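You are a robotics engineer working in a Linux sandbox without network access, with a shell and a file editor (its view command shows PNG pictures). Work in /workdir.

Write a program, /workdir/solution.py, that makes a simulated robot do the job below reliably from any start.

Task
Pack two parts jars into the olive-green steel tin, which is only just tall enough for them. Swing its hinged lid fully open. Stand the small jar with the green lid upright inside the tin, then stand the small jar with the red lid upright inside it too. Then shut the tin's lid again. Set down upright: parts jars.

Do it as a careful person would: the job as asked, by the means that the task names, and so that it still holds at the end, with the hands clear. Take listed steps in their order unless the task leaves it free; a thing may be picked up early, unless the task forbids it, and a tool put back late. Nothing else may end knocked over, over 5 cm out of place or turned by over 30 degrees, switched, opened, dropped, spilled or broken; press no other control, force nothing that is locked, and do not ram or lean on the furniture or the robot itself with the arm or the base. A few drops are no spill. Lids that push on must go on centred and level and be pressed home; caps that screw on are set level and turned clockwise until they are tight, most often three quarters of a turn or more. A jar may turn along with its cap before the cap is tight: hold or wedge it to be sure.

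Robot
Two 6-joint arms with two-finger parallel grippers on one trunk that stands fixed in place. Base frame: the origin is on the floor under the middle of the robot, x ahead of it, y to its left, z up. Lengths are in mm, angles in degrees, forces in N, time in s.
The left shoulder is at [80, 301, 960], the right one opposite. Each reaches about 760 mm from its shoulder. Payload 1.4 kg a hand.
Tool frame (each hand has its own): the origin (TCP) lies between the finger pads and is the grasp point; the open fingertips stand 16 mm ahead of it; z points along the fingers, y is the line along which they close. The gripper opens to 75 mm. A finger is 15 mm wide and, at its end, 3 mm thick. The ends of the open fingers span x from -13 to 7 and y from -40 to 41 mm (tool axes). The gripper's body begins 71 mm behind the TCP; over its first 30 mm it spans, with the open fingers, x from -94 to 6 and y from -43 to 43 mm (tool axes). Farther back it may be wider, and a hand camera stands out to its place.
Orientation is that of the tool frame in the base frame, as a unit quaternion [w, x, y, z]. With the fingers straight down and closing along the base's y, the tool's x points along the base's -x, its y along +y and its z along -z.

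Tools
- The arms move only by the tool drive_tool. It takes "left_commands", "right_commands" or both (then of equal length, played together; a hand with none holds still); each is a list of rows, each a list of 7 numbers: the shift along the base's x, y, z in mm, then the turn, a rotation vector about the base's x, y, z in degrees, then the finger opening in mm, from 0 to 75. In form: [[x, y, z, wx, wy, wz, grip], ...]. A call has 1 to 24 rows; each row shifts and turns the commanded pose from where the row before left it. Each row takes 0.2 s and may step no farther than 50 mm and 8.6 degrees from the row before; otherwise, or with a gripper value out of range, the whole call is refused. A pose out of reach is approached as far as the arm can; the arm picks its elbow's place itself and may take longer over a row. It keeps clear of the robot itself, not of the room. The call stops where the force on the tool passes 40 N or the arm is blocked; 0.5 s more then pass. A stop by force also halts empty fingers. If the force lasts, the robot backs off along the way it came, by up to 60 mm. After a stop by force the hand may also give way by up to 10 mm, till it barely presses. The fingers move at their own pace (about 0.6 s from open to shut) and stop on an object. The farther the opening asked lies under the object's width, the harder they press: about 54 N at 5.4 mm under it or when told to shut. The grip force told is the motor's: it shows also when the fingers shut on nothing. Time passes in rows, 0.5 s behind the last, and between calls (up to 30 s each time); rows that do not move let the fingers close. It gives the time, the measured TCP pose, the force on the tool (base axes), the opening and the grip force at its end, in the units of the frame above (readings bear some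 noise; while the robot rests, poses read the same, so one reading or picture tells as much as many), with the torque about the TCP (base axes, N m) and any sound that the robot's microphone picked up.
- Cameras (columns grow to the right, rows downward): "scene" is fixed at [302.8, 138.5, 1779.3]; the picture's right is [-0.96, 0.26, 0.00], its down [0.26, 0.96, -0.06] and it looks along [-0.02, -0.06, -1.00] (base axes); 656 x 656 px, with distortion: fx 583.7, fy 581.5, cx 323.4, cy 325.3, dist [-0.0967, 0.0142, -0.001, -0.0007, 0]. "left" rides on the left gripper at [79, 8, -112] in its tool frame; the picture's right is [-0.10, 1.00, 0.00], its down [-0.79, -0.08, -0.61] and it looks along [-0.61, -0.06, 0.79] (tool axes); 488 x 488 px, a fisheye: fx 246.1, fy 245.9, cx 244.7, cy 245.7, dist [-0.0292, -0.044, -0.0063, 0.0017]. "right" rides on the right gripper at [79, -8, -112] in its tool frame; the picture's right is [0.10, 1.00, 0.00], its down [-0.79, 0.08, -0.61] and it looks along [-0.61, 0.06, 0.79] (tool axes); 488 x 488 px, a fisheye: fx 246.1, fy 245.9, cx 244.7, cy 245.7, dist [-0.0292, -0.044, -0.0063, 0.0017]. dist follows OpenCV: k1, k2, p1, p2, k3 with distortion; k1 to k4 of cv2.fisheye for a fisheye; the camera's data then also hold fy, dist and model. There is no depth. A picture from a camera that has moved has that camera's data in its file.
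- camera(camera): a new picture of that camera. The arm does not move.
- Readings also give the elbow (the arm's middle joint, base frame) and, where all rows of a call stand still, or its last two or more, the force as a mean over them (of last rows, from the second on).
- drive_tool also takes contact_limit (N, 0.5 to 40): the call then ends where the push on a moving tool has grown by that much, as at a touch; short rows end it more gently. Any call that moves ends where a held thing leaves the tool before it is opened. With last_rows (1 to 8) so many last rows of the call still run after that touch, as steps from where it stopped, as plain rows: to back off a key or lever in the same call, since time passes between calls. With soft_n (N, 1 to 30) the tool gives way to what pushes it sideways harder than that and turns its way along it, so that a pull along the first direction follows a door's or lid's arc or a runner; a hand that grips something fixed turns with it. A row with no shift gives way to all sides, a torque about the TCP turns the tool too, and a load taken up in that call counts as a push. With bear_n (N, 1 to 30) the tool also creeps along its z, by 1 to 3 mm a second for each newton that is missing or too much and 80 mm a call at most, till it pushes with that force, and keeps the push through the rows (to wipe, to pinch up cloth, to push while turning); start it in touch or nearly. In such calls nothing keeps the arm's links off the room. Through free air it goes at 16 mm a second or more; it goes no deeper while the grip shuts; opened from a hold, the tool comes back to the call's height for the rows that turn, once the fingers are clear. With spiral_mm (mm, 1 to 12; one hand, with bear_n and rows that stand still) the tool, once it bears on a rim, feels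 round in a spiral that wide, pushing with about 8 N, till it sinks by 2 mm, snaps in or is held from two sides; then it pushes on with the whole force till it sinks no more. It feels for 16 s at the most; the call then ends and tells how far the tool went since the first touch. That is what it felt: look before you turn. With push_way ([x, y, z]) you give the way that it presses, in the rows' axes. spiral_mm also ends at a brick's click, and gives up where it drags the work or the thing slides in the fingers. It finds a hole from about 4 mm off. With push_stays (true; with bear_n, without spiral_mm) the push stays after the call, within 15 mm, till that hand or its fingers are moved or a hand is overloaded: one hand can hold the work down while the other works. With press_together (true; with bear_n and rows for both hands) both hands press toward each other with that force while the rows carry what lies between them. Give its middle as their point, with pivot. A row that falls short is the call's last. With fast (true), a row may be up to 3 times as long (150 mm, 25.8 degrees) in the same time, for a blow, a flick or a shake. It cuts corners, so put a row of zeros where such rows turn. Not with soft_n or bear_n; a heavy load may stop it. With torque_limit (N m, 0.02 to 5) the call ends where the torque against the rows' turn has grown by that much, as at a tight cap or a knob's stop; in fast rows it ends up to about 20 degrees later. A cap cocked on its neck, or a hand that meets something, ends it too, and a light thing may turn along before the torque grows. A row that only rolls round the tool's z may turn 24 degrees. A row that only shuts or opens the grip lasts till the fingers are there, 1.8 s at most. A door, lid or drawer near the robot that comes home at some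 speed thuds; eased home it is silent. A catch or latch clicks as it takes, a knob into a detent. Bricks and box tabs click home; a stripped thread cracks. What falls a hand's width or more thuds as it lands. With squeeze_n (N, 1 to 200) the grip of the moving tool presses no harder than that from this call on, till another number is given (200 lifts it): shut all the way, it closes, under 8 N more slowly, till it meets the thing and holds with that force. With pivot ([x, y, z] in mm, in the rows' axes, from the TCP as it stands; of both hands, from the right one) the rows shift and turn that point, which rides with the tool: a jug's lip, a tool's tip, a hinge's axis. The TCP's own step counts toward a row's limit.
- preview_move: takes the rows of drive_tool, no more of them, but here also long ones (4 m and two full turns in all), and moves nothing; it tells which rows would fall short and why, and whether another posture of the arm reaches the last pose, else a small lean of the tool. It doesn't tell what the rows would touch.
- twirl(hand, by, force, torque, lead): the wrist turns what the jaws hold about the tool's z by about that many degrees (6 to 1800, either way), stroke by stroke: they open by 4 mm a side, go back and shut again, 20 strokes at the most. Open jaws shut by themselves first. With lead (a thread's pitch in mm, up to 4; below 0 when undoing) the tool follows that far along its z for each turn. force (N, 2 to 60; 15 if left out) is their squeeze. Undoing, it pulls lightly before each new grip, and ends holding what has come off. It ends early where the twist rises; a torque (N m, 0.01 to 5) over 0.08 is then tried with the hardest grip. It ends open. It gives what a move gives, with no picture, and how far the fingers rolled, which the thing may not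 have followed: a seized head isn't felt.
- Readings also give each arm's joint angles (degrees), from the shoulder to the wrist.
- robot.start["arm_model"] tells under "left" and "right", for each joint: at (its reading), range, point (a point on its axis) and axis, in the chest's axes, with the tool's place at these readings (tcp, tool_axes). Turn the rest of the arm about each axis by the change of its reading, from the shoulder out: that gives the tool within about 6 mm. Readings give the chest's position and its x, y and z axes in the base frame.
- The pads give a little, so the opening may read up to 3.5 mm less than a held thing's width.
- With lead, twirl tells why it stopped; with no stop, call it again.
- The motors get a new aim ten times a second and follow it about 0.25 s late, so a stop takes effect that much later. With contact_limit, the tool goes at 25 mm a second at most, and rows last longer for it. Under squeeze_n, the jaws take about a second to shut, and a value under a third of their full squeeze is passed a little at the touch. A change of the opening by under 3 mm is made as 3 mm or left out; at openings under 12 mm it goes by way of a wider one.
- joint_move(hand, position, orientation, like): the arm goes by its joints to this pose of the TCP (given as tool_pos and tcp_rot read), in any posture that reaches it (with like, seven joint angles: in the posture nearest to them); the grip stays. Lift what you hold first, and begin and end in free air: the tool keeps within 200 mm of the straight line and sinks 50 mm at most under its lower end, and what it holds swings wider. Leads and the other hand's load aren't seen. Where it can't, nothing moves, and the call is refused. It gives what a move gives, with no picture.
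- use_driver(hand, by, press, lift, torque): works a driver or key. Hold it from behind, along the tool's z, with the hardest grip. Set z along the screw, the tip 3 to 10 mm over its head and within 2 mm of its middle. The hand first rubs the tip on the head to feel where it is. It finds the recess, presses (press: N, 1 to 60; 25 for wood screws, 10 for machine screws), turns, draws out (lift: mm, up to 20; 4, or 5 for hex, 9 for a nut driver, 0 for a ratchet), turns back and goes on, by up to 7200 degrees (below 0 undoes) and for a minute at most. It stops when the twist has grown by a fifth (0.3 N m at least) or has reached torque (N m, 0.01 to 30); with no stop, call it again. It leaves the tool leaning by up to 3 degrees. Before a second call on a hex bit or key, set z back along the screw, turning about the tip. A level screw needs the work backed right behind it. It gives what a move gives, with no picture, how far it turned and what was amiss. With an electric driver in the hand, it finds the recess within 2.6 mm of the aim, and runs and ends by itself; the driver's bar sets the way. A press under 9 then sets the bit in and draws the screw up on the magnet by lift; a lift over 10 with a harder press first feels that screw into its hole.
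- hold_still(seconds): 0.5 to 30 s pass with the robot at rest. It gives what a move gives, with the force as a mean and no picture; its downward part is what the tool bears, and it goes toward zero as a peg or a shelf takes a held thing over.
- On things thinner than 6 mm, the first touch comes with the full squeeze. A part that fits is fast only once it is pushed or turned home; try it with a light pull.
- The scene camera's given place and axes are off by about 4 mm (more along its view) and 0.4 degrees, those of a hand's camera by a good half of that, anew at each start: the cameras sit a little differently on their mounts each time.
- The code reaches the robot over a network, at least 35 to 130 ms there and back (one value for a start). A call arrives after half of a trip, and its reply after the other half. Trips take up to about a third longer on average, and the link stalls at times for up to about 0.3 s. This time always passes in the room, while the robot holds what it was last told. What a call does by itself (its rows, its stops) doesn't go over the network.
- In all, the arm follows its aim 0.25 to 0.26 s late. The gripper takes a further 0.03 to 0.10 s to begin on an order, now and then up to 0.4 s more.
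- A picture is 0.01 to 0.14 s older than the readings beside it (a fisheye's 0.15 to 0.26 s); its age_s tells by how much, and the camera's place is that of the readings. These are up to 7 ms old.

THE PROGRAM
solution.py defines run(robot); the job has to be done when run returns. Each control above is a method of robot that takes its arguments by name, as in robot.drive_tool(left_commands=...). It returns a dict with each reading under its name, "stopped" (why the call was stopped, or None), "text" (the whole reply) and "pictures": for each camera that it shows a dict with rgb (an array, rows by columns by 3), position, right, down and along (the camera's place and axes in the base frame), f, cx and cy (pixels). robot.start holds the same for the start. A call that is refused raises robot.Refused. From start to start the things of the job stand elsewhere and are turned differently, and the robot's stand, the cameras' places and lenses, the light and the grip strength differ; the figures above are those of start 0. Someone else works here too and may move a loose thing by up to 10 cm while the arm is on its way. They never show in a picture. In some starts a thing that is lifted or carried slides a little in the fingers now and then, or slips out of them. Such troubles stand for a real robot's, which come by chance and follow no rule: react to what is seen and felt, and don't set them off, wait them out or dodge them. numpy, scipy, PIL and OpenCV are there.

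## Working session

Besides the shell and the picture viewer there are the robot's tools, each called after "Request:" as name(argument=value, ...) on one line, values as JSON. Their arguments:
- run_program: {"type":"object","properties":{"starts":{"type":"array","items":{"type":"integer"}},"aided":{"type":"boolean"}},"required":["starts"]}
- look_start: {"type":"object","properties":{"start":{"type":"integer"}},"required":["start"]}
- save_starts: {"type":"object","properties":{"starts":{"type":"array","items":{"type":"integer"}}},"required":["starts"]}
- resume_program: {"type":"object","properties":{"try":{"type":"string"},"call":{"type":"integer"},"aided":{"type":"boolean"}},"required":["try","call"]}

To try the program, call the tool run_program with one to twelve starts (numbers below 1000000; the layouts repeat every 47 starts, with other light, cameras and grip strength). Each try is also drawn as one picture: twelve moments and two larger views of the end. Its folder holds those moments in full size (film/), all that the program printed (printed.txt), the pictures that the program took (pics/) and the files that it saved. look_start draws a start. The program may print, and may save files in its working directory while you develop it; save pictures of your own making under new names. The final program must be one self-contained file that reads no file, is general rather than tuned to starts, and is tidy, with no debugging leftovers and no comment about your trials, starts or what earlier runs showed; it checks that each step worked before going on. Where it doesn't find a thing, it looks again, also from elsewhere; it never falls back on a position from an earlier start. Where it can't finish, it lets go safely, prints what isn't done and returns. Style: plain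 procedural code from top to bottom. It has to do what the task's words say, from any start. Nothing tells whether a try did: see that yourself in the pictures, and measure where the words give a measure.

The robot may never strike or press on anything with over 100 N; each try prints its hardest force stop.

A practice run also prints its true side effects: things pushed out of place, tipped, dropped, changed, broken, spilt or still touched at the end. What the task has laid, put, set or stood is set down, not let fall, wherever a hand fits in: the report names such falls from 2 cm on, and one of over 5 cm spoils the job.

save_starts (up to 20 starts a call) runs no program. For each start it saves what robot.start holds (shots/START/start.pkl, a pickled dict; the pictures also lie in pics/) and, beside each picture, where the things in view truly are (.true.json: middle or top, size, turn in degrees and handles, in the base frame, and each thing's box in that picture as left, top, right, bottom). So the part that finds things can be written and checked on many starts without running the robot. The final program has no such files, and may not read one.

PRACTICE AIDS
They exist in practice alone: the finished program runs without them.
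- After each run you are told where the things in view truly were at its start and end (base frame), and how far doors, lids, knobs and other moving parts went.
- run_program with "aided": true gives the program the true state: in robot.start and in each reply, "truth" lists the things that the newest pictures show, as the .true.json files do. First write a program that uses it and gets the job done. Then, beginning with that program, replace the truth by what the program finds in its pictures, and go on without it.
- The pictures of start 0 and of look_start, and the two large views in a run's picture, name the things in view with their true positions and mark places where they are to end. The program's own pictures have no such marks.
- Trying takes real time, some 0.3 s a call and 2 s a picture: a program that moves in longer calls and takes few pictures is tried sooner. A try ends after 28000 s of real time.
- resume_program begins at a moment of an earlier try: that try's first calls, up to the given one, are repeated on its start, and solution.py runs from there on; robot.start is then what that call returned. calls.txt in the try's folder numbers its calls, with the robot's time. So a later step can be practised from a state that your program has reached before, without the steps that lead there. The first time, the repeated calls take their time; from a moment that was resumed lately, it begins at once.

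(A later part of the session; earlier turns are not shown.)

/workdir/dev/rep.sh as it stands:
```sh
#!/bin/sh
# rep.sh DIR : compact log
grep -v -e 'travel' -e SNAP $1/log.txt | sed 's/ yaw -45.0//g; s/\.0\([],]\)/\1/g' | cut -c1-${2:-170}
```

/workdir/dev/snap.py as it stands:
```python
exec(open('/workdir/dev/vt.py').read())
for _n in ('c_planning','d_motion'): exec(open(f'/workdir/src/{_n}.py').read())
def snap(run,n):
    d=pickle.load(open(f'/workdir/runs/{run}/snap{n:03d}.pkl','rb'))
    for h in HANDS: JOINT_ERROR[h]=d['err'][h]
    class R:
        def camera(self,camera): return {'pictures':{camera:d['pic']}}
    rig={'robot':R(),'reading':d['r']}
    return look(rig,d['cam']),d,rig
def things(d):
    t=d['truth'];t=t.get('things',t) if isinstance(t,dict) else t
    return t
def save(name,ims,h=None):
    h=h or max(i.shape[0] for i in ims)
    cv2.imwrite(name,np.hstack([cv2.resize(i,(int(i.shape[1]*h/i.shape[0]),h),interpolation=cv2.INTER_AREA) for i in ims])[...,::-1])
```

Request:
run_program(starts=[0,2,5,7,11,12,13,14,15,16,17,18], aided=true)

```text
start 0: the program ran to its end; ended at 193 s after 113 calls; force stops 0; side effects: none; picture: runs/010_start0/film.png
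truly, at the start (base frame, mm): battery tin lid middle [412.0, 159.0, 814.0], turned to -0.0 degrees (shut 0.0, open 100.0); M5 parts jar middle [476.0, 33.0, 777.0], turned -45.0 degrees; steel battery tin top [412.0, 153.0, 752.0], turned -175.0 degrees; M3 parts jar middle [235.0, 274.0, 777.0], turned -45.0 degrees; red jar lid middle [235.0, 274.0, 802.0], turned -45.0 degrees; circuit board middle [368.0, 445.0, 756.0], turned -39.0 degrees; circuit board middle [421.0, 392.0, 756.0], turned -53.0 degrees; steel battery tin middle [412.0, 153.0, 781.0], turned -175.0 degrees; parts dish middle [483.0, 344.0, 762.0], turned -45.0 degrees; blue jar lid middle [568.0, -30.0, 802.0], turned -45.0 degrees; M2 parts jar middle [568.0, -30.0, 777.0], turned -45.0 degrees; radio throttle stick middle [571.0, 297.0, 811.0], turned to -25.0 degrees (shut -25.0, open 25.0); green jar lid middle [476.0, 33.0, 802.0], turned -45.0 degrees; solder wire tube middle [455.0, 537.0, 757.0], turned 25.0 degrees; radio yaw gimbal middle [580.0, 305.0, 788.0], turned to 0.0 degrees (shut -25.0, open 25.0); radio arm switch middle [594.0, 337.0, 803.0], turned to -20.0 degrees (shut -20.0, open 20.0)
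truly, at the end (base frame, mm): battery tin lid middle [413.0, 156.0, 814.0], turned to -0.0 degrees (shut 0.0, open 100.0); M3 parts jar middle [441.0, 160.0, 779.0], turned 13.0 degrees; circuit board middle [368.0, 445.0, 756.0], turned -39.0 degrees; soldering iron middle [384.0, 624.0, 790.0], turned 45.0 degrees; circuit board middle [421.0, 392.0, 756.0], turned -53.0 degrees; solder wire tube middle [455.0, 537.0, 757.0], turned 25.0 degrees; iron stand middle [375.0, 615.0, 775.0], turned -45.0 degrees; soldering iron cord middle [214.0, 647.0, 756.0]; parts dish middle [483.0, 344.0, 762.0], turned -45.0 degrees; nail brush middle [520.0, 499.0, 767.0], turned 35.0 degrees; green jar lid middle [383.0, 162.0, 804.0], turned -149.0 degrees; red jar lid middle [441.0, 160.0, 804.0], turned 13.0 degrees; radio throttle stick middle [571.0, 297.0, 811.0], turned to -25.0 degrees (shut -25.0, open 25.0); brass wool middle [513.0, 633.0, 769.0], slid to -0.0 (shut 0.0, open 7.0); insulating tape middle [573.0, 431.0, 759.0], turned -45.0 degrees; steel battery tin middle [413.0, 151.0, 781.0], turned -174.0 degrees
truly, parts that move: battery tin lid turns from 0 (shut) to 100 (open) degrees: -0 at the start, -0 to 99.7 on the way, -0 at the end; radio throttle stick turns from -25 (shut) to 25 (open) degrees: -25 at the start, -25 to -25 on the way, -25 at the end; radio yaw gimbal turns from -25 (shut) to 25 (open) degrees: 0 at the start, 0 to 0 on the way, 0 at the end; radio arm switch turns from -20 (shut) to 20 (open) degrees: -20 at the start, -20 to -20 on the way, -20 at the end; soldering station switch turns from -20 (shut) to 20 (open) degrees: -20 at the start, -20 to -20 on the way, -20 at the end; radio pitch stick turns from -25 (shut) to 25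 (open) degrees: -0 at the start, -0 to -0 on the way, -0 at the end; radio power button slides from 0 (shut) to 2 (open) mm: -0 at the start, -0 to -0 on the way, -0 at the end; radio roll gimbal turns from -25 (shut) to 25 (open) degrees: 0 at the start, 0 to 0 on the way, 0 at the end
Done: both jars stand in the tin and its lid is shut.

start 2: the program ran to its end; ended at 377 s after 205 calls; force stops 0; side effects: none; picture: runs/010_start2/film.png
truly, at the start (base frame, mm): battery tin lid middle [580.0, -44.0, 814.0], turned to -0.0 degrees (shut 0.0, open 100.0); M5 parts jar middle [610.0, -190.0, 777.0], turned -90.0 degrees; M3 parts jar middle [610.0, 150.0, 777.0], turned -90.0 degrees; red jar lid middle [610.0, 150.0, 802.0], turned -90.0 degrees; green jar lid middle [610.0, -190.0, 802.0], turned -90.0 degrees; steel battery tin middle [574.0, -43.0, 781.0], turned 77.0 degrees; blue jar lid middle [630.0, -300.0, 802.0], turned -90.0 degrees; M2 parts jar middle [630.0, -300.0, 777.0], turned -90.0 degrees
truly, at the end (base frame, mm): battery tin lid middle [570.0, -40.0, 814.0], turned to -0.0 degrees (shut 0.0, open 100.0); M5 parts jar middle [564.0, -76.0, 779.0], turned -28.0 degrees; steel battery tin top [564.0, -39.0, 752.0], turned 77.0 degrees; M3 parts jar middle [589.0, -16.0, 779.0], turned -103.0 degrees; blue jar lid middle [630.0, -300.0, 802.0], turned -90.0 degrees
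truly, parts that move: battery tin lid turns from 0 (shut) to 100 (open) degrees: -0 at the start, -0 to 100 on the way, -0 at the end; radio pitch stick turns from -25 (shut) to 25 (open) degrees: -0 at the start, -0 to -0 on the way, -0 at the end; radio throttle stick turns from -25 (shut) to 25 (open) degrees: -25 at the start, -25 to -25 on the way, -25 at the end; radio power button slides from 0 (shut) to 2 (open) mm: -0 at the start, -0 to -0 on the way, -0 at the end; radio roll gimbal turns from -25 (shut) to 25 (open) degrees: 0 at the start, 0 to 0 on the way, 0 at the end; radio yaw gimbal turns from -25 (shut) to 25 (open) degrees: 0 at the start, 0 to 0 on the way, 0 at the end; red drone nose starboard motor turns from 0 (shut) to 360 (open) degrees: 0 at the start, 0 to 0 on the way, 0 at the end; radio arm switch turns from -20 (shut) to 20 (open) degrees: -20 at the start, -20 to -20 on the way, -20 at the end
Done: both jars stand in the tin and its lid is shut.

start 5: the program ran to its end; ended at 214 s after 122 calls; force stops 0; side effects: none; picture: runs/010_start5/film.png
truly, at the start (base frame, mm): battery tin lid middle [421.0, 21.0, 814.0], turned to -0.0 degrees (shut 0.0, open 100.0); M5 parts jar middle [516.0, -77.0, 777.0], turned -45.0 degrees; M3 parts jar middle [275.0, 163.0, 777.0], turned -45.0 degrees; red jar lid middle [275.0, 163.0, 802.0], turned -45.0 degrees; green jar lid middle [516.0, -77.0, 802.0], turned -45.0 degrees; steel battery tin middle [426.0, 22.0, 781.0], turned -79.0 degrees; parts dish middle [447.0, 309.0, 762.0], turned -45.0 degrees; circuit board middle [385.0, 357.0, 756.0], turned -53.0 degrees; radio yaw gimbal middle [544.0, 270.0, 788.0], turned to 0.0 degrees (shut -25.0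, open 25.0); circuit board middle [332.0, 410.0, 756.0], turned -39.0 degrees; blue jar lid middle [607.0, -140.0, 802.0], turned -45.0 degrees; radio controller middle [579.0, 240.0, 774.0], turned -45.0 degrees; M2 parts jar middle [607.0, -140.0, 777.0], turned -45.0 degrees; radio roll gimbal middle [609.0, 205.0, 788.0], turned to 0.0 degrees (shut -25.0, open 25.0); insulating tape middle [537.0, 396.0, 759.0], turned -45.0 degrees; nail brush middle [484.0, 463.0, 767.0], turned 35.0 degrees
truly, at the end (base frame, mm): battery tin lid middle [421.0, 25.0, 814.0], turned to -0.0 degrees (shut 0.0, open 100.0); steel battery tin top [426.0, 26.0, 752.0], turned -76.0 degrees; circuit board middle [332.0, 410.0, 756.0], turned -39.0 degrees; soldering iron middle [348.0, 589.0, 790.0], turned 45.0 degrees; circuit board middle [385.0, 357.0, 756.0], turned -53.0 degrees; solder wire tube middle [419.0, 501.0, 757.0], turned 25.0 degrees; iron stand middle [339.0, 580.0, 775.0], turned -45.0 degrees; nail brush middle [484.0, 463.0, 767.0], turned 35.0 degrees; soldering iron cord middle [178.0, 612.0, 756.0]; parts dish middle [447.0, 309.0, 762.0], turned -45.0 degrees; brass wool middle [477.0, 598.0, 769.0], slid to -0.0 (shut 0.0, open 7.0); brass wool tip cleaner middle [477.0, 598.0, 761.0], turned -45.0 degrees; insulating tape middle [537.0, 396.0, 759.0], turned -45.0 degrees; radio throttle stick middle [536.0, 262.0, 811.0], turned to -25.0 degrees (shut -25.0, open 25.0); radio yaw gimbal middle [544.0, 270.0, 788.0], turned to 0.0 degrees (shut -25.0, open 25.0); radio power button middle [574.0, 235.0, 792.0], slid to -0.0 (shut 0.0, open 2.0)
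truly, parts that move: battery tin lid turns from 0 (shut) to 100 (open) degrees: -0 at the start, -0 to 100 on the way, -0 at the end; radio yaw gimbal turns from -25 (shut) to 25 (open) degrees: 0 at the start, 0 to 0 on the way, 0 at the end; radio roll gimbal turns from -25 (shut) to 25 (open) degrees: 0 at the start, 0 to 0 on the way, 0 at the end; soldering station switch turns from -20 (shut) to 20 (open) degrees: -20 at the start, -20 to -20 on the way, -20 at the end; brass wool slides from 0 (shut) to 7 (open) mm: -0 at the start, -0 to -0 on the way, -0 at the end; radio throttle stick turns from -25 (shut) to 25 (open) degrees: -25 at the start, -25 to -25 on the way, -25 at the end; radio pitch stick turns from -25 (shut) to 25 (open) degrees: -0 at the start, -0 to -0 on the way, -0 at the end; radio power button slides from 0 (shut) to 2 (open) mm: -0 at the start, -0 to -0 on the way, -0 at the end
Done: both jars stand in the tin and its lid is shut.

start 7: the program ran to its end; ended at 269 s after 138 calls; force stops 0; side effects: none; picture: runs/010_start7/film.png
truly, at the start (base frame, mm): battery tin lid middle [527.0, 51.0, 814.0], turned to -0.0 degrees (shut 0.0, open 100.0); M5 parts jar middle [641.0, -80.0, 777.0], turned -45.0 degrees; M3 parts jar middle [401.0, 161.0, 777.0], turned -45.0 degrees; red jar lid middle [401.0, 161.0, 802.0], turned -45.0 degrees; circuit board middle [421.0, 393.0, 756.0], turned -53.0 degrees; steel battery tin middle [533.0, 50.0, 781.0], turned -100.0 degrees; parts dish middle [483.0, 345.0, 762.0], turned -45.0 degrees; radio throttle stick middle [571.0, 297.0, 811.0], turned to -25.0 degrees (shut -25.0, open 25.0); circuit board middle [368.0, 446.0, 756.0], turned -39.0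 degrees; radio yaw gimbal middle [580.0, 306.0, 788.0], turned to 0.0 degrees (shut -25.0, open 25.0); radio power button middle [609.0, 270.0, 792.0], slid to -0.0 (shut 0.0, open 2.0); radio controller middle [614.0, 275.0, 774.0], turned -45.0 degrees; radio pitch stick middle [645.0, 241.0, 814.0], turned to -0.0 degrees (shut -25.0, open 25.0); radio roll gimbal middle [645.0, 241.0, 788.0], turned to 0.0 degrees (shut -25.0, open 25.0); green jar lid middle [641.0, -80.0, 802.0], turned -45.0 degrees
truly, at the end (base frame, mm): battery tin lid middle [522.0, 51.0, 814.0], turned to -0.0 degrees (shut 0.0, open 100.0); steel battery tin top [528.0, 50.0, 752.0], turned -102.0 degrees; circuit board middle [368.0, 446.0, 756.0], turned -39.0 degrees; soldering iron middle [384.0, 624.0, 790.0], turned 45.0 degrees; circuit board middle [421.0, 393.0, 756.0], turned -53.0 degrees; solder wire tube middle [455.0, 537.0, 757.0], turned 25.0 degrees; iron stand middle [375.0, 615.0, 775.0], turned -45.0 degrees; soldering iron cord middle [213.0, 647.0, 756.0]; parts dish middle [483.0, 345.0, 762.0], turned -45.0 degrees; nail brush middle [520.0, 499.0, 767.0], turned 35.0 degrees; radio throttle stick middle [571.0, 297.0, 811.0], turned to -25.0 degrees (shut -25.0, open 25.0); insulating tape middle [573.0, 432.0, 759.0], turned -45.0 degrees; radio yaw gimbal middle [580.0, 306.0, 788.0], turned to 0.0 degrees (shut -25.0, open 25.0); soldering station middle [374.0, 799.0, 785.0], turned -45.0 degrees; radio power button middle [609.0, 270.0, 792.0], slid to -0.0 (shut 0.0, open 2.0)
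truly, parts that move: battery tin lid turns from 0 (shut) to 100 (open) degrees: -0 at the start, -0 to 98.8 on the way, -0 at the end; radio throttle stick turns from -25 (shut) to 25 (open) degrees: -25 at the start, -25 to -25 on the way, -25 at the end; radio yaw gimbal turns from -25 (shut) to 25 (open) degrees: 0 at the start, 0 to 0 on the way, 0 at the end; radio power button slides from 0 (shut) to 2 (open) mm: -0 at the start, -0 to -0 on the way, -0 at the end; radio pitch stick turns from -25 (shut) to 25 (open) degrees: -0 at the start, -0 to -0 on the way, -0 at the end; radio roll gimbal turns from -25 (shut) to 25 (open) degrees: 0 at the start, 0 to 0 on the way, 0 at the end; soldering station switch turns from -20 (shut) to 20 (open) degrees: -20 at the start, -20 to -20 on the way, -20 at the end; brass wool slides from 0 (shut) to 7 (open) mm: -0 at the start, -0 to -0 on the way, -0 at the end
Done: both jars stand in the tin and its lid is shut.

start 11: the program ran to its end; ended at 365 s after 203 calls; force stops 0; side effects: none; picture: runs/010_start11/film.png
truly, at the start (base frame, mm): battery tin lid middle [462.0, -76.0, 814.0], turned to -0.0 degrees (shut 0.0, open 100.0); M5 parts jar middle [637.0, -198.0, 777.0], turned -45.0 degrees; M3 parts jar middle [397.0, 42.0, 777.0], turned -45.0 degrees; red jar lid middle [397.0, 42.0, 802.0], turned -45.0 degrees; steel battery tin middle [461.0, -82.0, 781.0], turned 172.0 degrees; radio throttle stick middle [536.0, 262.0, 811.0], turned to -25.0 degrees (shut -25.0, open 25.0); parts dish middle [447.0, 309.0, 762.0], turned -45.0 degrees; circuit board middle [385.0, 357.0, 756.0], turned -53.0 degrees; radio yaw gimbal middle [544.0, 270.0, 788.0], turned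 to 0.0 degrees (shut -25.0, open 25.0); radio power button middle [574.0, 235.0, 792.0], slid to -0.0 (shut 0.0, open 2.0); green jar lid middle [637.0, -198.0, 802.0], turned -45.0 degrees; radio pitch stick middle [609.0, 205.0, 814.0], turned to -0.0 degrees (shut -25.0, open 25.0); radio controller middle [579.0, 240.0, 774.0], turned -45.0 degrees; circuit board middle [332.0, 410.0, 756.0], turned -39.0 degrees; radio arm switch middle [559.0, 302.0, 803.0], turned to -20.0 degrees (shut -20.0, open 20.0); radio roll gimbal middle [609.0, 205.0, 788.0], turned to 0.0 degrees (shut -25.0, open 25.0)
truly, at the end (base frame, mm): battery tin lid middle [449.0, -155.0, 876.0], turned to 91.2 degrees (shut 0.0, open 100.0); M5 parts jar middle [637.0, -198.0, 777.0], turned -45.0 degrees; steel battery tin top [464.0, -98.0, 752.0], turned 165.0 degrees; M3 parts jar middle [397.0, 42.0, 777.0], turned -45.0 degrees; steel battery tin middle [464.0, -98.0, 781.0], turned 165.0 degrees; green jar lid middle [637.0, -198.0, 802.0], turned -45.0 degrees; circuit board middle [332.0, 410.0, 756.0], turned -39.0 degrees; soldering iron middle [348.0, 589.0, 790.0], turned 45.0 degrees; circuit board middle [385.0, 357.0, 756.0], turned -53.0 degrees; red jar lid middle [397.0, 42.0, 802.0], turned -45.0 degrees; solder wire tube middle [419.0, 501.0, 757.0], turned 25.0 degrees; iron stand middle [339.0, 580.0, 775.0], turned -45.0 degrees; soldering iron cord middle [178.0, 612.0, 756.0]; blue jar lid middle [729.0, -262.0, 802.0], turned -45.0 degrees; nail brush middle [484.0, 463.0, 767.0], turned 35.0 degrees; M2 parts jar middle [729.0, -262.0, 777.0], turned -45.0 degrees
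truly, parts that move: battery tin lid turns from 0 (shut) to 100 (open) degrees: -0 at the start, -0 to 100 on the way, 91.2 at the end; radio throttle stick turns from -25 (shut) to 25 (open) degrees: -25 at the start, -25 to -25 on the way, -25 at the end; radio yaw gimbal turns from -25 (shut) to 25 (open) degrees: 0 at the start, 0 to 0 on the way, 0 at the end; radio power button slides from 0 (shut) to 2 (open) mm: -0 at the start, -0 to -0 on the way, -0 at the end; radio pitch stick turns from -25 (shut) to 25 (open) degrees: -0 at the start, -0 to -0 on the way, -0 at the end; radio arm switch turns from -20 (shut) to 20 (open) degrees: -20 at the start, -20 to -20 on the way, -20 at the end; radio roll gimbal turns from -25 (shut) to 25 (open) degrees: 0 at the start, 0 to 0 on the way, 0 at the end; brass wool slides from 0 (shut) to 7 (open) mm: -0 at the start, -0 to -0 on the way, -0 at the end
Not done

start 12: the program ran to its end; ended at 338 s after 179 calls; force stops 0; side effects: none; picture: runs/010_start12/film.png
truly, at the start (base frame, mm): battery tin lid middle [529.0, -74.0, 814.0], turned to -0.0 degrees (shut 0.0, open 100.0); M5 parts jar middle [684.0, -108.0, 777.0], turned -45.0 degrees; M3 parts jar middle [443.0, 132.0, 777.0], turned -45.0 degrees; red jar lid middle [443.0, 132.0, 802.0], turned -45.0 degrees; steel battery tin middle [530.0, -68.0, 781.0], turned -4.0 degrees; circuit board middle [456.0, 357.0, 756.0], turned -53.0 degrees; parts dish middle [518.0, 309.0, 762.0], turned -45.0 degrees; radio throttle stick middle [607.0, 262.0, 811.0], turned to -25.0 degrees (shut -25.0, open 25.0); circuit board middle [403.0, 410.0, 756.0], turned -39.0 degrees
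truly, at the end (base frame, mm): battery tin lid middle [532.0, 7.0, 875.0], turned to 99.7 degrees (shut 0.0, open 100.0); M5 parts jar middle [527.0, -64.0, 779.0], turned -60.0 degrees; M3 parts jar middle [443.0, 132.0, 777.0], turned -45.0 degrees; green jar lid middle [527.0, -64.0, 804.0], turned -60.0 degrees; circuit board middle [403.0, 410.0, 756.0], turned -39.0 degrees; soldering iron middle [419.0, 589.0, 790.0], turned 45.0 degrees; soldering iron cord middle [249.0, 612.0, 756.0]; steel battery tin middle [527.0, -60.0, 781.0], turned -5.0 degrees; iron stand middle [410.0, 580.0, 775.0], turned -45.0 degrees; circuit board middle [456.0, 357.0, 756.0], turned -53.0 degrees; solder wire tube middle [490.0, 501.0, 757.0], turned 25.0 degrees; soldering temperature dial middle [377.0, 762.0, 828.0], turned to -125.0 degrees (shut -125.0, open 125.0); nail brush middle [555.0, 463.0, 767.0], turned 35.0 degrees; parts dish middle [518.0, 309.0, 762.0], turned -45.0 degrees; red jar lid middle [443.0, 132.0, 802.0], turned -45.0 degrees; brass wool middle [548.0, 598.0, 769.0], slid to -0.0 (shut 0.0, open 7.0)
truly, parts that move: battery tin lid turns from 0 (shut) to 100 (open) degrees: -0 at the start, -0 to 99.7 on the way, 99.7 at the end; radio throttle stick turns from -25 (shut) to 25 (open) degrees: -25 at the start, -25 to -25 on the way, -25 at the end; brass wool slides from 0 (shut) to 7 (open) mm: -0 at the start, -0 to -0 on the way, -0 at the end; radio yaw gimbal turns from -25 (shut) to 25 (open) degrees: 0 at the start, 0 to 0 on the way, 0 at the end; radio arm switch turns from -20 (shut) to 20 (open) degrees: -20 at the start, -20 to -20 on the way, -20 at the end; radio power button slides from 0 (shut) to 2 (open) mm: -0 at the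 start, -0 to -0 on the way, -0 at the end; radio pitch stick turns from -25 (shut) to 25 (open) degrees: -0 at the start, -0 to -0 on the way, -0 at the end; radio roll gimbal turns from -25 (shut) to 25 (open) degrees: 0 at the start, 0 to 0 on the way, 0 at the end
Not done

start 13: the program ran to its end; ended at 421 s after 153 calls; force stops 0; side effects: none; picture: runs/010_start13/film.png
truly, at the start (base frame, mm): battery tin lid middle [448.0, 128.0, 814.0], turned to -0.0 degrees (shut 0.0, open 100.0); M5 parts jar middle [545.0, -36.0, 777.0], turned -45.0 degrees; M3 parts jar middle [305.0, 204.0, 777.0], turned -45.0 degrees; red jar lid middle [305.0, 204.0, 802.0], turned -45.0 degrees; steel battery tin middle [450.0, 123.0, 781.0], turned -161.0 degrees; green jar lid middle [545.0, -36.0, 802.0], turned -45.0 degrees; circuit board middle [421.0, 393.0, 756.0], turned -53.0 degrees; parts dish middle [483.0, 345.0, 762.0], turned -45.0 degrees; radio throttle stick middle [571.0, 297.0, 811.0], turned to -25.0 degrees (shut -25.0, open 25.0); circuit board middle [368.0, 446.0, 756.0], turned -39.0 degrees; radio yaw gimbal middle [580.0, 306.0, 788.0], turned to 0.0 degrees (shut -25.0, open 25.0); radio power button middle [609.0, 270.0, 792.0], slid to -0.0 (shut 0.0, open 2.0); radio arm switch middle [594.0, 337.0, 803.0], turned to -20.0 degrees (shut -20.0, open 20.0); radio controller middle [614.0, 275.0, 774.0], turned -45.0 degrees; radio pitch stick middle [645.0, 241.0, 814.0], turned to -0.0 degrees (shut -25.0, open 25.0); blue jar lid middle [637.0, -99.0, 802.0], turned -45.0 degrees
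truly, at the end (base frame, mm): battery tin lid middle [448.0, 128.0, 814.0], turned to -0.0 degrees (shut 0.0, open 100.0); M5 parts jar middle [545.0, -36.0, 777.0], turned -45.0 degrees; M3 parts jar middle [305.0, 204.0, 777.0], turned -45.0 degrees; steel battery tin middle [450.0, 123.0, 781.0], turned -161.0 degrees; red jar lid middle [305.0, 204.0, 802.0], turned -45.0 degrees; green jar lid middle [545.0, -36.0, 802.0], turned -45.0 degrees; radio throttle stick middle [571.0, 297.0, 811.0], turned to -25.0 degrees (shut -25.0, open 25.0); parts dish middle [483.0, 345.0, 762.0], turned -45.0 degrees; radio power button middle [609.0, 270.0, 792.0], slid to -0.0 (shut 0.0, open 2.0); radio yaw gimbal middle [580.0, 306.0, 788.0], turned to 0.0 degrees (shut -25.0, open 25.0); radio controller middle [614.0, 275.0, 774.0], turned -45.0 degrees; radio pitch stick middle [645.0, 241.0, 814.0], turned to -0.0 degrees (shut -25.0, open 25.0); circuit board middle [421.0, 393.0, 756.0], turned -53.0 degrees; radio roll gimbal middle [645.0, 241.0, 788.0], turned to 0.0 degrees (shut -25.0, open 25.0); radio arm switch middle [594.0, 337.0, 803.0], turned to -20.0 degrees (shut -20.0, open 20.0); circuit board middle [368.0, 446.0, 756.0], turned -39.0 degrees
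truly, parts that move: battery tin lid turns from 0 (shut) to 100 (open) degrees: -0 at the start, -0 to -0 on the way, -0 at the end; radio throttle stick turns from -25 (shut) to 25 (open) degrees: -25 at the start, -25 to -25 on the way, -25 at the end; radio yaw gimbal turns from -25 (shut) to 25 (open) degrees: 0 at the start, 0 to 0 on the way, 0 at the end; radio power button slides from 0 (shut) to 2 (open) mm: -0 at the start, -0 to -0 on the way, -0 at the end; radio arm switch turns from -20 (shut) to 20 (open) degrees: -20 at the start, -20 to -20 on the way, -20 at the end; radio pitch stick turns from -25 (shut) to 25 (open) degrees: -0 at the start, -0 to -0 on the way, -0 at the end; soldering station switch turns from -20 (shut) to 20 (open) degrees: -20 at the start, -20 to -20 on the way, -20 at the end; brass wool slides from 0 (shut) to 7 (open) mm: -0 at the start, -0 to -0 on the way, -0 at the end
Not done

start 14: the program ran to its end; ended at 221 s after 126 calls; force stops 0; side effects: none; picture: runs/010_start14/film.png
truly, at the start (base frame, mm): battery tin lid middle [465.0, -83.0, 814.0], turned to -0.0 degrees (shut 0.0, open 100.0); M5 parts jar middle [619.0, -102.0, 777.0], turned -45.0 degrees; M3 parts jar middle [378.0, 138.0, 777.0], turned -45.0 degrees; red jar lid middle [378.0, 138.0, 802.0], turned -45.0 degrees; steel battery tin middle [460.0, -80.0, 781.0], turned 60.0 degrees; parts dish middle [447.0, 309.0, 762.0], turned -45.0 degrees; radio throttle stick middle [536.0, 262.0, 811.0], turned to -25.0 degrees (shut -25.0, open 25.0); circuit board middle [385.0, 357.0, 756.0], turned -53.0 degrees; radio yaw gimbal middle [544.0, 270.0, 788.0], turned to 0.0 degrees (shut -25.0, open 25.0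); green jar lid middle [619.0, -102.0, 802.0], turned -45.0 degrees; circuit board middle [332.0, 410.0, 756.0], turned -39.0 degrees; radio power button middle [574.0, 235.0, 792.0], slid to -0.0 (shut 0.0, open 2.0); radio controller middle [579.0, 240.0, 774.0], turned -45.0 degrees; radio pitch stick middle [609.0, 205.0, 814.0], turned to -0.0 degrees (shut -25.0, open 25.0); radio arm switch middle [559.0, 302.0, 803.0], turned to -20.0 degrees (shut -20.0, open 20.0); radio roll gimbal middle [609.0, 205.0, 788.0], turned to 0.0 degrees (shut -25.0, open 25.0)
truly, at the end (base frame, mm): battery tin lid middle [462.0, -80.0, 814.0], turned to -0.0 degrees (shut 0.0, open 100.0); M3 parts jar middle [456.0, -98.0, 779.0], turned -43.0 degrees; circuit board middle [332.0, 410.0, 756.0], turned -39.0 degrees; soldering iron middle [348.0, 589.0, 790.0], turned 45.0 degrees; circuit board middle [385.0, 357.0, 756.0], turned -53.0 degrees; solder wire tube middle [419.0, 501.0, 757.0], turned 25.0 degrees; iron stand middle [339.0, 580.0, 775.0], turned -45.0 degrees; soldering iron cord middle [178.0, 612.0, 756.0]; nail brush middle [484.0, 463.0, 767.0], turned 35.0 degrees; parts dish middle [447.0, 309.0, 762.0], turned -45.0 degrees; soldering station switch middle [340.0, 720.0, 833.0], turned to -20.0 degrees (shut -20.0, open 20.0); brass wool middle [477.0, 598.0, 769.0], slid to -0.0 (shut 0.0, open 7.0); brass wool tip cleaner middle [477.0, 598.0, 761.0], turned -45.0 degrees; soldering temperature dial middle [307.0, 762.0, 828.0], turned to -125.0 degrees (shut -125.0, open 125.0); insulating tape middle [537.0, 396.0, 759.0], turned -45.0 degrees; radio throttle stick middle [536.0, 262.0, 811.0], turned to -25.0 degrees (shut -25.0, open 25.0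)
truly, parts that move: battery tin lid turns from 0 (shut) to 100 (open) degrees: -0 at the start, -0 to 100 on the way, -0 at the end; radio throttle stick turns from -25 (shut) to 25 (open) degrees: -25 at the start, -25 to -25 on the way, -25 at the end; radio yaw gimbal turns from -25 (shut) to 25 (open) degrees: 0 at the start, 0 to 0 on the way, 0 at the end; radio power button slides from 0 (shut) to 2 (open) mm: -0 at the start, -0 to -0 on the way, -0 at the end; radio pitch stick turns from -25 (shut) to 25 (open) degrees: -0 at the start, -0 to -0 on the way, -0 at the end; radio arm switch turns from -20 (shut) to 20 (open) degrees: -20 at the start, -20 to -20 on the way, -20 at the end; radio roll gimbal turns from -25 (shut) to 25 (open) degrees: 0 at the start, 0 to 0 on the way, 0 at the end; brass wool slides from 0 (shut) to 7 (open) mm: -0 at the start, -0 to -0 on the way, -0 at the end
Done: both jars stand in the tin and its lid is shut.

start 15: the program ran to its end; ended at 144 s after 82 calls; force stops 0; side effects: none; picture: runs/010_start15/film.png
truly, at the start (base frame, mm): battery tin lid middle [338.0, 101.0, 814.0], turned to -0.0 degrees (shut 0.0, open 100.0); M5 parts jar middle [521.0, -12.0, 777.0], turned -45.0 degrees; M3 parts jar middle [281.0, 229.0, 777.0], turned -45.0 degrees; red jar lid middle [281.0, 229.0, 802.0], turned -45.0 degrees; steel battery tin middle [341.0, 106.0, 781.0], turned -32.0 degrees; circuit board middle [403.0, 410.0, 756.0], turned -39.0 degrees; circuit board middle [456.0, 357.0, 756.0], turned -53.0 degrees; green jar lid middle [521.0, -12.0, 802.0], turned -45.0 degrees; parts dish middle [518.0, 309.0, 762.0], turned -45.0 degrees; radio throttle stick middle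 [607.0, 262.0, 811.0], turned to -25.0 degrees (shut -25.0, open 25.0); solder wire tube middle [490.0, 501.0, 757.0], turned 25.0 degrees; soldering iron middle [419.0, 589.0, 790.0], turned 45.0 degrees; radio yaw gimbal middle [615.0, 270.0, 788.0], turned to 0.0 degrees (shut -25.0, open 25.0); blue jar lid middle [613.0, -75.0, 802.0], turned -45.0 degrees; nail brush middle [555.0, 463.0, 767.0], turned 35.0 degrees; iron stand middle [410.0, 580.0, 775.0], turned -45.0 degrees
truly, at the end (base frame, mm): battery tin lid middle [343.0, 104.0, 814.0], turned to -0.0 degrees (shut 0.0, open 100.0); circuit board middle [403.0, 410.0, 756.0], turned -39.0 degrees; soldering iron cord middle [249.0, 612.0, 756.0]; iron stand middle [410.0, 580.0, 775.0], turned -45.0 degrees; circuit board middle [456.0, 357.0, 756.0], turned -53.0 degrees; solder wire tube middle [490.0, 501.0, 757.0], turned 25.0 degrees; nail brush middle [555.0, 463.0, 767.0], turned 35.0 degrees; parts dish middle [518.0, 309.0, 762.0], turned -45.0 degrees; brass wool middle [548.0, 598.0, 769.0], slid to -0.0 (shut 0.0, open 7.0); steel battery tin middle [346.0, 109.0, 781.0], turned -31.0 degrees; brass wool tip cleaner middle [548.0, 598.0, 761.0], turned -45.0 degrees; insulating tape middle [608.0, 396.0, 759.0], turned -45.0 degrees; radio throttle stick middle [607.0, 262.0, 811.0], turned to -25.0 degrees (shut -25.0, open 25.0); radio arm switch middle [630.0, 302.0, 803.0], turned to -20.0 degrees (shut -20.0, open 20.0); radio yaw gimbal middle [615.0, 270.0, 788.0], turned to 0.0 degrees (shut -25.0, open 25.0)
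truly, parts that move: battery tin lid turns from 0 (shut) to 100 (open) degrees: -0 at the start, -0 to 100 on the way, -0 at the end; radio throttle stick turns from -25 (shut) to 25 (open) degrees: -25 at the start, -25 to -25 on the way, -25 at the end; radio yaw gimbal turns from -25 (shut) to 25 (open) degrees: 0 at the start, 0 to 0 on the way, 0 at the end; soldering station switch turns from -20 (shut) to 20 (open) degrees: -20 at the start, -20 to -20 on the way, -20 at the end; soldering temperature dial turns from -125 (shut) to 125 (open) degrees: -125 at the start, -125 to -125 on the way, -125 at the end; brass wool slides from 0 (shut) to 7 (open) mm: -0 at the start, -0 to -0 on the way, -0 at the end; radio power button slides from 0 (shut) to 2 (open) mm: -0 at the start, -0 to -0 on the way, -0 at the end; radio pitch stick turns from -25 (shut) to 25 (open) degrees: -0 at the start, -0 to -0 on the way, -0 at the end
Done: both jars stand in the tin and its lid is shut.

start 16: the program ran to its end; ended at 296 s after 153 calls; force stops 0; side effects: none; picture: runs/010_start16/film.png
truly, at the start (base frame, mm): battery tin lid middle [362.0, 71.0, 814.0], turned to -0.0 degrees (shut 0.0, open 100.0); M5 parts jar middle [459.0, -20.0, 777.0], turned -45.0 degrees; M3 parts jar middle [218.0, 220.0, 777.0], turned -45.0 degrees; red jar lid middle [218.0, 220.0, 802.0], turned -45.0 degrees; green jar lid middle [459.0, -20.0, 802.0], turned -45.0 degrees; circuit board middle [385.0, 357.0, 756.0], turned -53.0 degrees; steel battery tin middle [367.0, 69.0, 781.0], turned -111.0 degrees; parts dish middle [447.0, 309.0, 762.0], turned -45.0 degrees; circuit board middle [332.0, 410.0, 756.0], turned -39.0 degrees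; radio yaw gimbal middle [544.0, 270.0, 788.0], turned to 0.0 degrees (shut -25.0, open 25.0); radio power button middle [574.0, 235.0, 792.0], slid to -0.0 (shut 0.0, open 2.0); blue jar lid middle [551.0, -84.0, 802.0], turned -45.0 degrees; radio controller middle [579.0, 240.0, 774.0], turned -45.0 degrees; radio pitch stick middle [609.0, 205.0, 814.0], turned to -0.0 degrees (shut -25.0, open 25.0); solder wire tube middle [419.0, 501.0, 757.0], turned 25.0 degrees; nail brush middle [484.0, 463.0, 767.0], turned 35.0 degrees
truly, at the end (base frame, mm): battery tin lid middle [362.0, 76.0, 814.0], turned to -0.0 degrees (shut 0.0, open 100.0); circuit board middle [332.0, 410.0, 756.0], turned -39.0 degrees; soldering iron middle [348.0, 589.0, 790.0], turned 45.0 degrees; circuit board middle [385.0, 357.0, 756.0], turned -53.0 degrees; solder wire tube middle [419.0, 501.0, 757.0], turned 25.0 degrees; iron stand middle [339.0, 580.0, 775.0], turned -45.0 degrees; soldering iron cord middle [178.0, 612.0, 756.0]; nail brush middle [484.0, 463.0, 767.0], turned 35.0 degrees; parts dish middle [447.0, 309.0, 762.0], turned -45.0 degrees; soldering temperature dial middle [307.0, 762.0, 828.0], turned to -125.0 degrees (shut -125.0, open 125.0); insulating tape middle [537.0, 396.0, 759.0], turned -45.0 degrees; radio throttle stick middle [536.0, 262.0, 811.0], turned to -25.0 degrees (shut -25.0, open 25.0); radio yaw gimbal middle [544.0, 270.0, 788.0], turned to 0.0 degrees (shut -25.0, open 25.0); soldering station middle [339.0, 764.0, 785.0], turned -45.0 degrees; radio power button middle [574.0, 235.0, 792.0], slid to -0.0 (shut 0.0, open 2.0); radio controller middle [579.0, 240.0, 774.0], turned -45.0 degrees
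truly, parts that move: battery tin lid turns from 0 (shut) to 100 (open) degrees: -0 at the start, -0 to 100 on the way, -0 at the end; radio yaw gimbal turns from -25 (shut) to 25 (open) degrees: 0 at the start, 0 to 0 on the way, 0 at the end; radio power button slides from 0 (shut) to 2 (open) mm: -0 at the start, -0 to -0 on the way, -0 at the end; radio pitch stick turns from -25 (shut) to 25 (open) degrees: -0 at the start, -0 to -0 on the way, -0 at the end; soldering station switch turns from -20 (shut) to 20 (open) degrees: -20 at the start, -20 to -20 on the way, -20 at the end; brass wool slides from 0 (shut) to 7 (open) mm: -0 at the start, -0 to -0 on the way, -0 at the end; soldering temperature dial turns from -125 (shut) to 125 (open) degrees: -125 at the start, -125 to -125 on the way, -125 at the end; radio throttle stick turns from -25 (shut) to 25 (open) degrees: -25 at the start, -25 to -25 on the way, -25 at the end
Done: both jars stand in the tin and its lid is shut.

start 17: the program ran to its end; ended at 161 s after 80 calls; force stops 0; side effects: screw jar3/cap is still touched; picture: runs/010_start17/film.png
truly, at the start (base frame, mm): battery tin lid middle [361.0, 133.0, 814.0], turned to -0.0 degrees (shut 0.0, open 100.0); M5 parts jar middle [490.0, -52.0, 777.0], turned -45.0 degrees; M3 parts jar middle [250.0, 189.0, 777.0], turned -45.0 degrees; red jar lid middle [250.0, 189.0, 802.0], turned -45.0 degrees; steel battery tin middle [366.0, 130.0, 781.0], turned -117.0 degrees; radio throttle stick middle [501.0, 297.0, 811.0], turned to -25.0 degrees (shut -25.0, open 25.0); parts dish middle [412.0, 344.0, 762.0], turned -45.0 degrees; circuit board middle [350.0, 392.0, 756.0], turned -53.0 degrees; green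 jar lid middle [490.0, -52.0, 802.0], turned -45.0 degrees; radio yaw gimbal middle [509.0, 305.0, 788.0], turned to 0.0 degrees (shut -25.0, open 25.0); radio power button middle [539.0, 270.0, 792.0], slid to -0.0 (shut 0.0, open 2.0); circuit board middle [297.0, 445.0, 756.0], turned -39.0 degrees; radio controller middle [543.0, 275.0, 774.0], turned -45.0 degrees; radio pitch stick middle [574.0, 240.0, 814.0], turned to -0.0 degrees (shut -25.0, open 25.0); radio roll gimbal middle [574.0, 240.0, 788.0], turned to 0.0 degrees (shut -25.0, open 25.0); insulating tape middle [502.0, 431.0, 759.0], turned -45.0 degrees
truly, at the end (base frame, mm): battery tin lid middle [435.0, 99.0, 875.0], turned to 99.7 degrees (shut 0.0, open 100.0); M5 parts jar middle [357.0, 92.0, 868.0], turned 32.0 degrees; steel battery tin top [378.0, 136.0, 752.0], turned -123.0 degrees; M3 parts jar middle [250.0, 189.0, 777.0], turned -45.0 degrees; green jar lid middle [357.0, 92.0, 894.0], turned 32.0 degrees; steel battery tin middle [378.0, 136.0, 781.0], turned -123.0 degrees; red jar lid middle [250.0, 189.0, 802.0], turned -45.0 degrees; circuit board middle [297.0, 445.0, 756.0], turned -39.0 degrees; radio throttle stick middle [501.0, 297.0, 811.0], turned to -25.0 degrees (shut -25.0, open 25.0); radio power button middle [539.0, 270.0, 792.0], slid to -0.0 (shut 0.0, open 2.0); circuit board middle [350.0, 392.0, 756.0], turned -53.0 degrees; radio pitch stick middle [574.0, 240.0, 814.0], turned to -0.0 degrees (shut -25.0, open 25.0); soldering iron middle [313.0, 624.0, 790.0], turned 45.0 degrees; radio controller middle [543.0, 275.0, 774.0], turned -45.0 degrees; radio yaw gimbal middle [509.0, 305.0, 788.0], turned to 0.0 degrees (shut -25.0, open 25.0); radio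 roll gimbal middle [574.0, 240.0, 788.0], turned to 0.0 degrees (shut -25.0, open 25.0)
truly, parts that move: battery tin lid turns from 0 (shut) to 100 (open) degrees: -0 at the start, -0 to 99.7 on the way, 99.7 at the end; radio throttle stick turns from -25 (shut) to 25 (open) degrees: -25 at the start, -25 to -25 on the way, -25 at the end; radio yaw gimbal turns from -25 (shut) to 25 (open) degrees: 0 at the start, 0 to 0 on the way, 0 at the end; radio power button slides from 0 (shut) to 2 (open) mm: -0 at the start, -0 to -0 on the way, -0 at the end; radio pitch stick turns from -25 (shut) to 25 (open) degrees: -0 at the start, -0 to -0 on the way, -0 at the end; radio roll gimbal turns from -25 (shut) to 25 (open) degrees: 0 at the start, 0 to 0 on the way, 0 at the end; brass wool slides from 0 (shut) to 7 (open) mm: -0 at the start, -0 to -0 on the way, -0 at the end
Not done: could not find the green jar

start 18: the program ran to its end; ended at 183 s after 100 calls; force stops 0; side effects: none; picture: runs/010_start18/film.png
truly, at the start (base frame, mm): battery tin lid middle [431.0, 16.0, 814.0], turned to -0.0 degrees (shut 0.0, open 100.0); M5 parts jar middle [639.0, -83.0, 777.0], turned -45.0 degrees; M3 parts jar middle [398.0, 158.0, 777.0], turned -45.0 degrees; red jar lid middle [398.0, 158.0, 802.0], turned -45.0 degrees; steel battery tin middle [434.0, 11.0, 781.0], turned -151.0 degrees; parts dish middle [483.0, 344.0, 762.0], turned -45.0 degrees; circuit board middle [421.0, 392.0, 756.0], turned -53.0 degrees; radio throttle stick middle [571.0, 297.0, 811.0], turned to -25.0 degrees (shut -25.0, open 25.0); green jar lid middle [639.0, -83.0, 802.0], turned -45.0 degrees; circuit board middle [368.0, 445.0,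 756.0], turned -39.0 degrees; radio yaw gimbal middle [580.0, 305.0, 788.0], turned to 0.0 degrees (shut -25.0, open 25.0)
truly, at the end (base frame, mm): battery tin lid middle [435.0, 10.0, 814.0], turned to -0.0 degrees (shut 0.0, open 100.0); M5 parts jar middle [466.0, 27.0, 779.0], turned -39.0 degrees; steel battery tin top [438.0, 5.0, 752.0], turned -152.0 degrees; M3 parts jar middle [412.0, 0.0, 779.0], turned 88.0 degrees; circuit board middle [368.0, 445.0, 756.0], turned -39.0 degrees; soldering iron middle [384.0, 624.0, 790.0], turned 45.0 degrees; circuit board middle [421.0, 392.0, 756.0], turned -53.0 degrees; solder wire tube middle [455.0, 537.0, 757.0], turned 25.0 degrees; iron stand middle [375.0, 615.0, 775.0], turned -45.0 degrees; soldering iron cord middle [214.0, 647.0, 756.0]; parts dish middle [483.0, 344.0, 762.0], turned -45.0 degrees; nail brush middle [520.0, 499.0, 767.0], turned 35.0 degrees; soldering station switch middle [376.0, 755.0, 833.0], turned to -20.0 degrees (shut -20.0, open 20.0); radio throttle stick middle [571.0, 297.0, 811.0], turned to -25.0 degrees (shut -25.0, open 25.0); brass wool middle [513.0, 633.0, 769.0], slid to -0.0 (shut 0.0, open 7.0); insulating tape middle [573.0, 431.0, 759.0], turned -45.0 degrees
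truly, parts that move: battery tin lid turns from 0 (shut) to 100 (open) degrees: -0 at the start, -0 to 98.7 on the way, -0 at the end; radio throttle stick turns from -25 (shut) to 25 (open) degrees: -25 at the start, -25 to -25 on the way, -25 at the end; radio yaw gimbal turns from -25 (shut) to 25 (open) degrees: 0 at the start, 0 to 0 on the way, 0 at the end; brass wool slides from 0 (shut) to 7 (open) mm: -0 at the start, -0 to -0 on the way, -0 at the end; radio arm switch turns from -20 (shut) to 20 (open) degrees: -20 at the start, -20 to -20 on the way, -20 at the end; radio pitch stick turns from -25 (shut) to 25 (open) degrees: -0 at the start, -0 to -0 on the way, -0 at the end; radio power button slides from 0 (shut) to 2 (open) mm: -0 at the start, -0 to -0 on the way, -0 at the end; radio roll gimbal turns from -25 (shut) to 25 (open) degrees: 0 at the start, 0 to 0 on the way, 0 at the end
Done: both jars stand in the tin and its lid is shut.
```

```bash
cd /workdir; for s in 11 12; do echo == $s; dev/rep.sh runs/010_start$s 140 | grep -v -e 'TRUTH lid=[-0-9.]*$' | sed 's/ green=[^]]*]//; s/ red=[^]]*]//; s/{.*}//' | head -48; done
```

```text
== 11
   7.1 survey () ([455.6 -77.8] 171.68 -0.13) 
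   7.1 tin place 0.78
  13.1 TRUTH lid=-0.0 steel=[461, -82, 781] yaw 172.0
  13.1 locate_tin 0.94 0.90 [ 9.7 -7.4 1.5] [-1. -0.3 2.5] 0.02
  13.1 calibrate right [ 0.1 0.1 0.1 -0.2 0.7 2.4]
  18.1 TRUTH lid=-0.0 steel=[461, -82, 781] yaw 172.0
  18.1 locate_tin 0.91 0.81 [ 0.3 -1.6 1.1] [-0.5 -0.5 -0. ] 0.03
  24.6 pinch True 5.80 [ 1.7 1.5 -1.2]
  35.1 led True 5.80 [ 0.5 1.5 -1.5]
  39.0 TRUTH lid=97.3 steel=[461, -87, 781] yaw 169.0
  39.0 locate_tin 0.91 0.94 [ 0.8 -2.7 -8.1] [-0.1 1.7 -3.1] 96.80
  44.4 survey () ([452.8 -83. ] 168.43 98.79) 
  50.0 TRUTH lid=97.3 steel=[461, -87, 781] yaw 169.0
  50.0 locate_tin 0.92 0.96 [ 8.1 1. -7.7] [-0.9 1.6 0.6] 96.97
  50.0 calibrate right [-0.3 -0.6 0.6 -0.7 1.5 2.4]
  54.0 TRUTH lid=97.3 steel=[461, -87, 781] yaw 169.0
  54.0 locate_tin 0.91 0.90 [ 0.5 -0.2 1.5] [-0. -0. -0.1] 97.24
  59.5 pinch True 5.80 [1.4 1.3 0.4]
  62.8 led True 5.80 [2.1 2.2 2.6]
  66.7 TRUTH lid=94.6 steel=[461, -88, 781] yaw 169.0
  66.7 locate_tin 0.94 0.92 [ 0.8 -3.4 -1.8] [-0. 0. -0.5] 94.29
  71.8 survey () ([454.2 -84.4] 168.29 95.76) 
  77.4 TRUTH lid=94.6 steel=[461, -88, 781] yaw 169.0
  77.4 locate_tin 0.95 0.95 [ 5. 0.5 -2.9] [-0.6 0.8 0.9] 94.21
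  77.4 calibrate right [-0.6 -0.8 0.8 -0.9 1.7 2.4]
  80.4 TRUTH lid=94.6 steel=[461, -88, 781] yaw 169.0
  80.4 locate_tin 0.92 0.89 [ 2.3 -2. 1.4] [-0.1 -0.2 -0.4] 94.75
  85.8 pinch True 5.80 [2.1 0.8 1.5]
  89.5 led True 5.80 [2. 1.6 3.3]
  93.4 TRUTH lid=96.4 steel=[462, -90, 781] yaw 169.0
  93.4 locate_tin 0.92 0.93 [-0.2 -1.4 -1.2] [-0.1 0.1 -0.3] 96.00
  98.6 survey () ([454.9 -85.8] 167.98 97.33) 
 104.1 TRUTH lid=96.4 steel=[462, -90, 781] yaw 169.0
 104.1 locate_tin 0.94 0.91 [ 4.9 -0.5 -1.2] [-0.6 0.6 0.7] 95.96
 104.1 calibrate right [-0.7 -1. 1. -1. 1.8 2.4]
 106.0 TRUTH lid=96.4 steel=[462, -90, 781] yaw 169.0
 106.0 locate_tin 0.90 0.89 [ 1. -0.4 0.9] [ 0. -0.1 -0.1] 96.27
 113.2 pinch True 5.80 [0.1 0.2 1.3]
 116.7 led True 5.80 [0.9 2.4 3.5]
 120.6 TRUTH lid=94.7 steel=[462, -91, 781] yaw 168.0
 120.6 locate_tin 0.92 0.92 [ 1. -3.1 -0.9] [-0.2 0.1 -0.7] 94.42
 125.8 survey () ([455.2 -86.9] 167.66 95.71) 
 131.2 TRUTH lid=94.7 steel=[462, -91, 781] yaw 168.0
 131.2 locate_tin 0.93 0.93 [ 4.7 -1.1 -0.5] [-0.6 0.4 0.6] 94.36
 131.2 calibrate right [-0.8 -1.1 1.2 -1.1 1.8 2.4]
 135.2 TRUTH lid=94.7 steel=[462, -91, 781] yaw 168.0
 135.2 locate_tin 0.91 0.89 [ 1. -1.2 1.2] [-0. -0.1 -0.3] 94.73
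 141.4 pinch True 5.80 [ 1. -0.7 2.1]
== 12
   7.0 TRUTH lid=-0.0
  16.4 TRUTH lid=-0.0
  16.4 survey () ([534.3 -72.5] -4.05 0.88) 
  16.4 tin place 1.63
  20.8 TRUTH lid=-0.0 steel=[530, -68, 781] yaw -4.0
  20.8 locate_tin 0.87 0.98 [-3.6 11.8 -3.3] [0.1 2.4 0.4] 0.00
  20.8 calibrate left [-0.4 0.2 -0.3 -1.4 0.7 0.6]
  24.2 TRUTH lid=-0.0 steel=[530, -68, 781] yaw -4.0
  24.2 locate_tin 0.85 0.91 [2.3 1.7 0.4] [ 0.5 -0.5 0.5] 0.01
  29.2 pinch True 5.50 [ 0.2 -1.3 1.2]
  39.6 led True 5.50 [2.1 0.7 0.4]
  43.3 TRUTH lid=99.7 steel=[527, -60, 781] yaw -5.0
  43.3 locate_tin 0.93 0.92 [-0.4 2.2 -3.4] [-0.3 1.2 -0.1] 99.45
  52.2 TRUTH lid=99.7
  61.4 TRUTH lid=99.7
  68.3 TRUTH lid=99.7 steel=[527, -60, 781] yaw -5.0
  68.3 survey () ([529. -64.6] -3.55 99.79) 
  72.9 TRUTH lid=99.7 steel=[527, -60, 781] yaw -5.0
  72.9 locate_jar green 0.92 1.00 [-1.5 5.8 -5.4] [-0.7 0.8 -0. ]
  74.5 TRUTH lid=99.7 steel=[527, -60, 781] yaw -5.0
  74.5 locate_jar green 0.72 1.00 [20.8 7.2 -3.2] [-2.2 1. -0. ]
  81.6 TRUTH lid=99.7
  90.8 TRUTH lid=99.7
  97.7 TRUTH lid=99.7 steel=[527, -60, 781] yaw -5.0
  97.7 survey () ([531.2 -64.6] -3.92 99.53) 
 102.3 TRUTH lid=99.7 steel=[527, -60, 781] yaw -5.0
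 102.3 locate_jar green 1.00 1.00 [-0.9 6.5 -5.8] [-0.7 0.7 0. ]
 103.9 TRUTH lid=99.7 steel=[527, -60, 781] yaw -5.0
 103.9 locate_jar green 0.77 1.00 [20.4 7. -2.8] [-2.1 1. -0. ]
 108.3 grip True 41.00 53.70 [0.6 0.1 0.7]
 113.5 TRUTH lid=99.7 yaw -59.0 tilt 1 steel=[527, -60, 781] yaw -5.0
 113.5 locate_jar green 0.80 1.00 [-0.6 7.3 9.6] [-0.2 -8.9 0.1]
 113.5 locate_tin 0.82 0.38 [-8.4 6.2 -0.4] [-0.2 0.8 -1.6] 99.02
 113.5 calibrate right [-0.2 0.2 -0.1 -0.8 0.7 -1.3]
 120.3 lowered True 41.00 [1.3 0.6 0.7] (-3.10 -1.70 5.60)
 125.4 TRUTH lid=99.7 yaw -60.0 steel=[527, -60, 781] yaw -5.0
 125.4 locate_jar green 0.07 1.00 [-11.1 -23.3 -2.8] [-0.6 0.2 0.1]
 130.7 TRUTH lid=99.7
 140.1 TRUTH lid=99.7
 147.0 TRUTH lid=99.7 yaw -60.0 steel=[527, -60, 781] yaw -5.0
 147.0 survey () ([531. -65.1] -3.94 99.21) 
 150.0 TRUTH lid=99.7
 159.2 TRUTH lid=99.7 yaw -60.0
 166.1 TRUTH lid=99.7 yaw -60.0 steel=[527, -60, 781] yaw -5.0
 166.1 survey () ([531.3 -64.7] -3.93 99.60) 
 169.1 TRUTH lid=99.7
 178.2 TRUTH lid=99.7
 185.1 TRUTH lid=99.7 yaw -60.0 steel=[527, -60, 781] yaw -5.0
```

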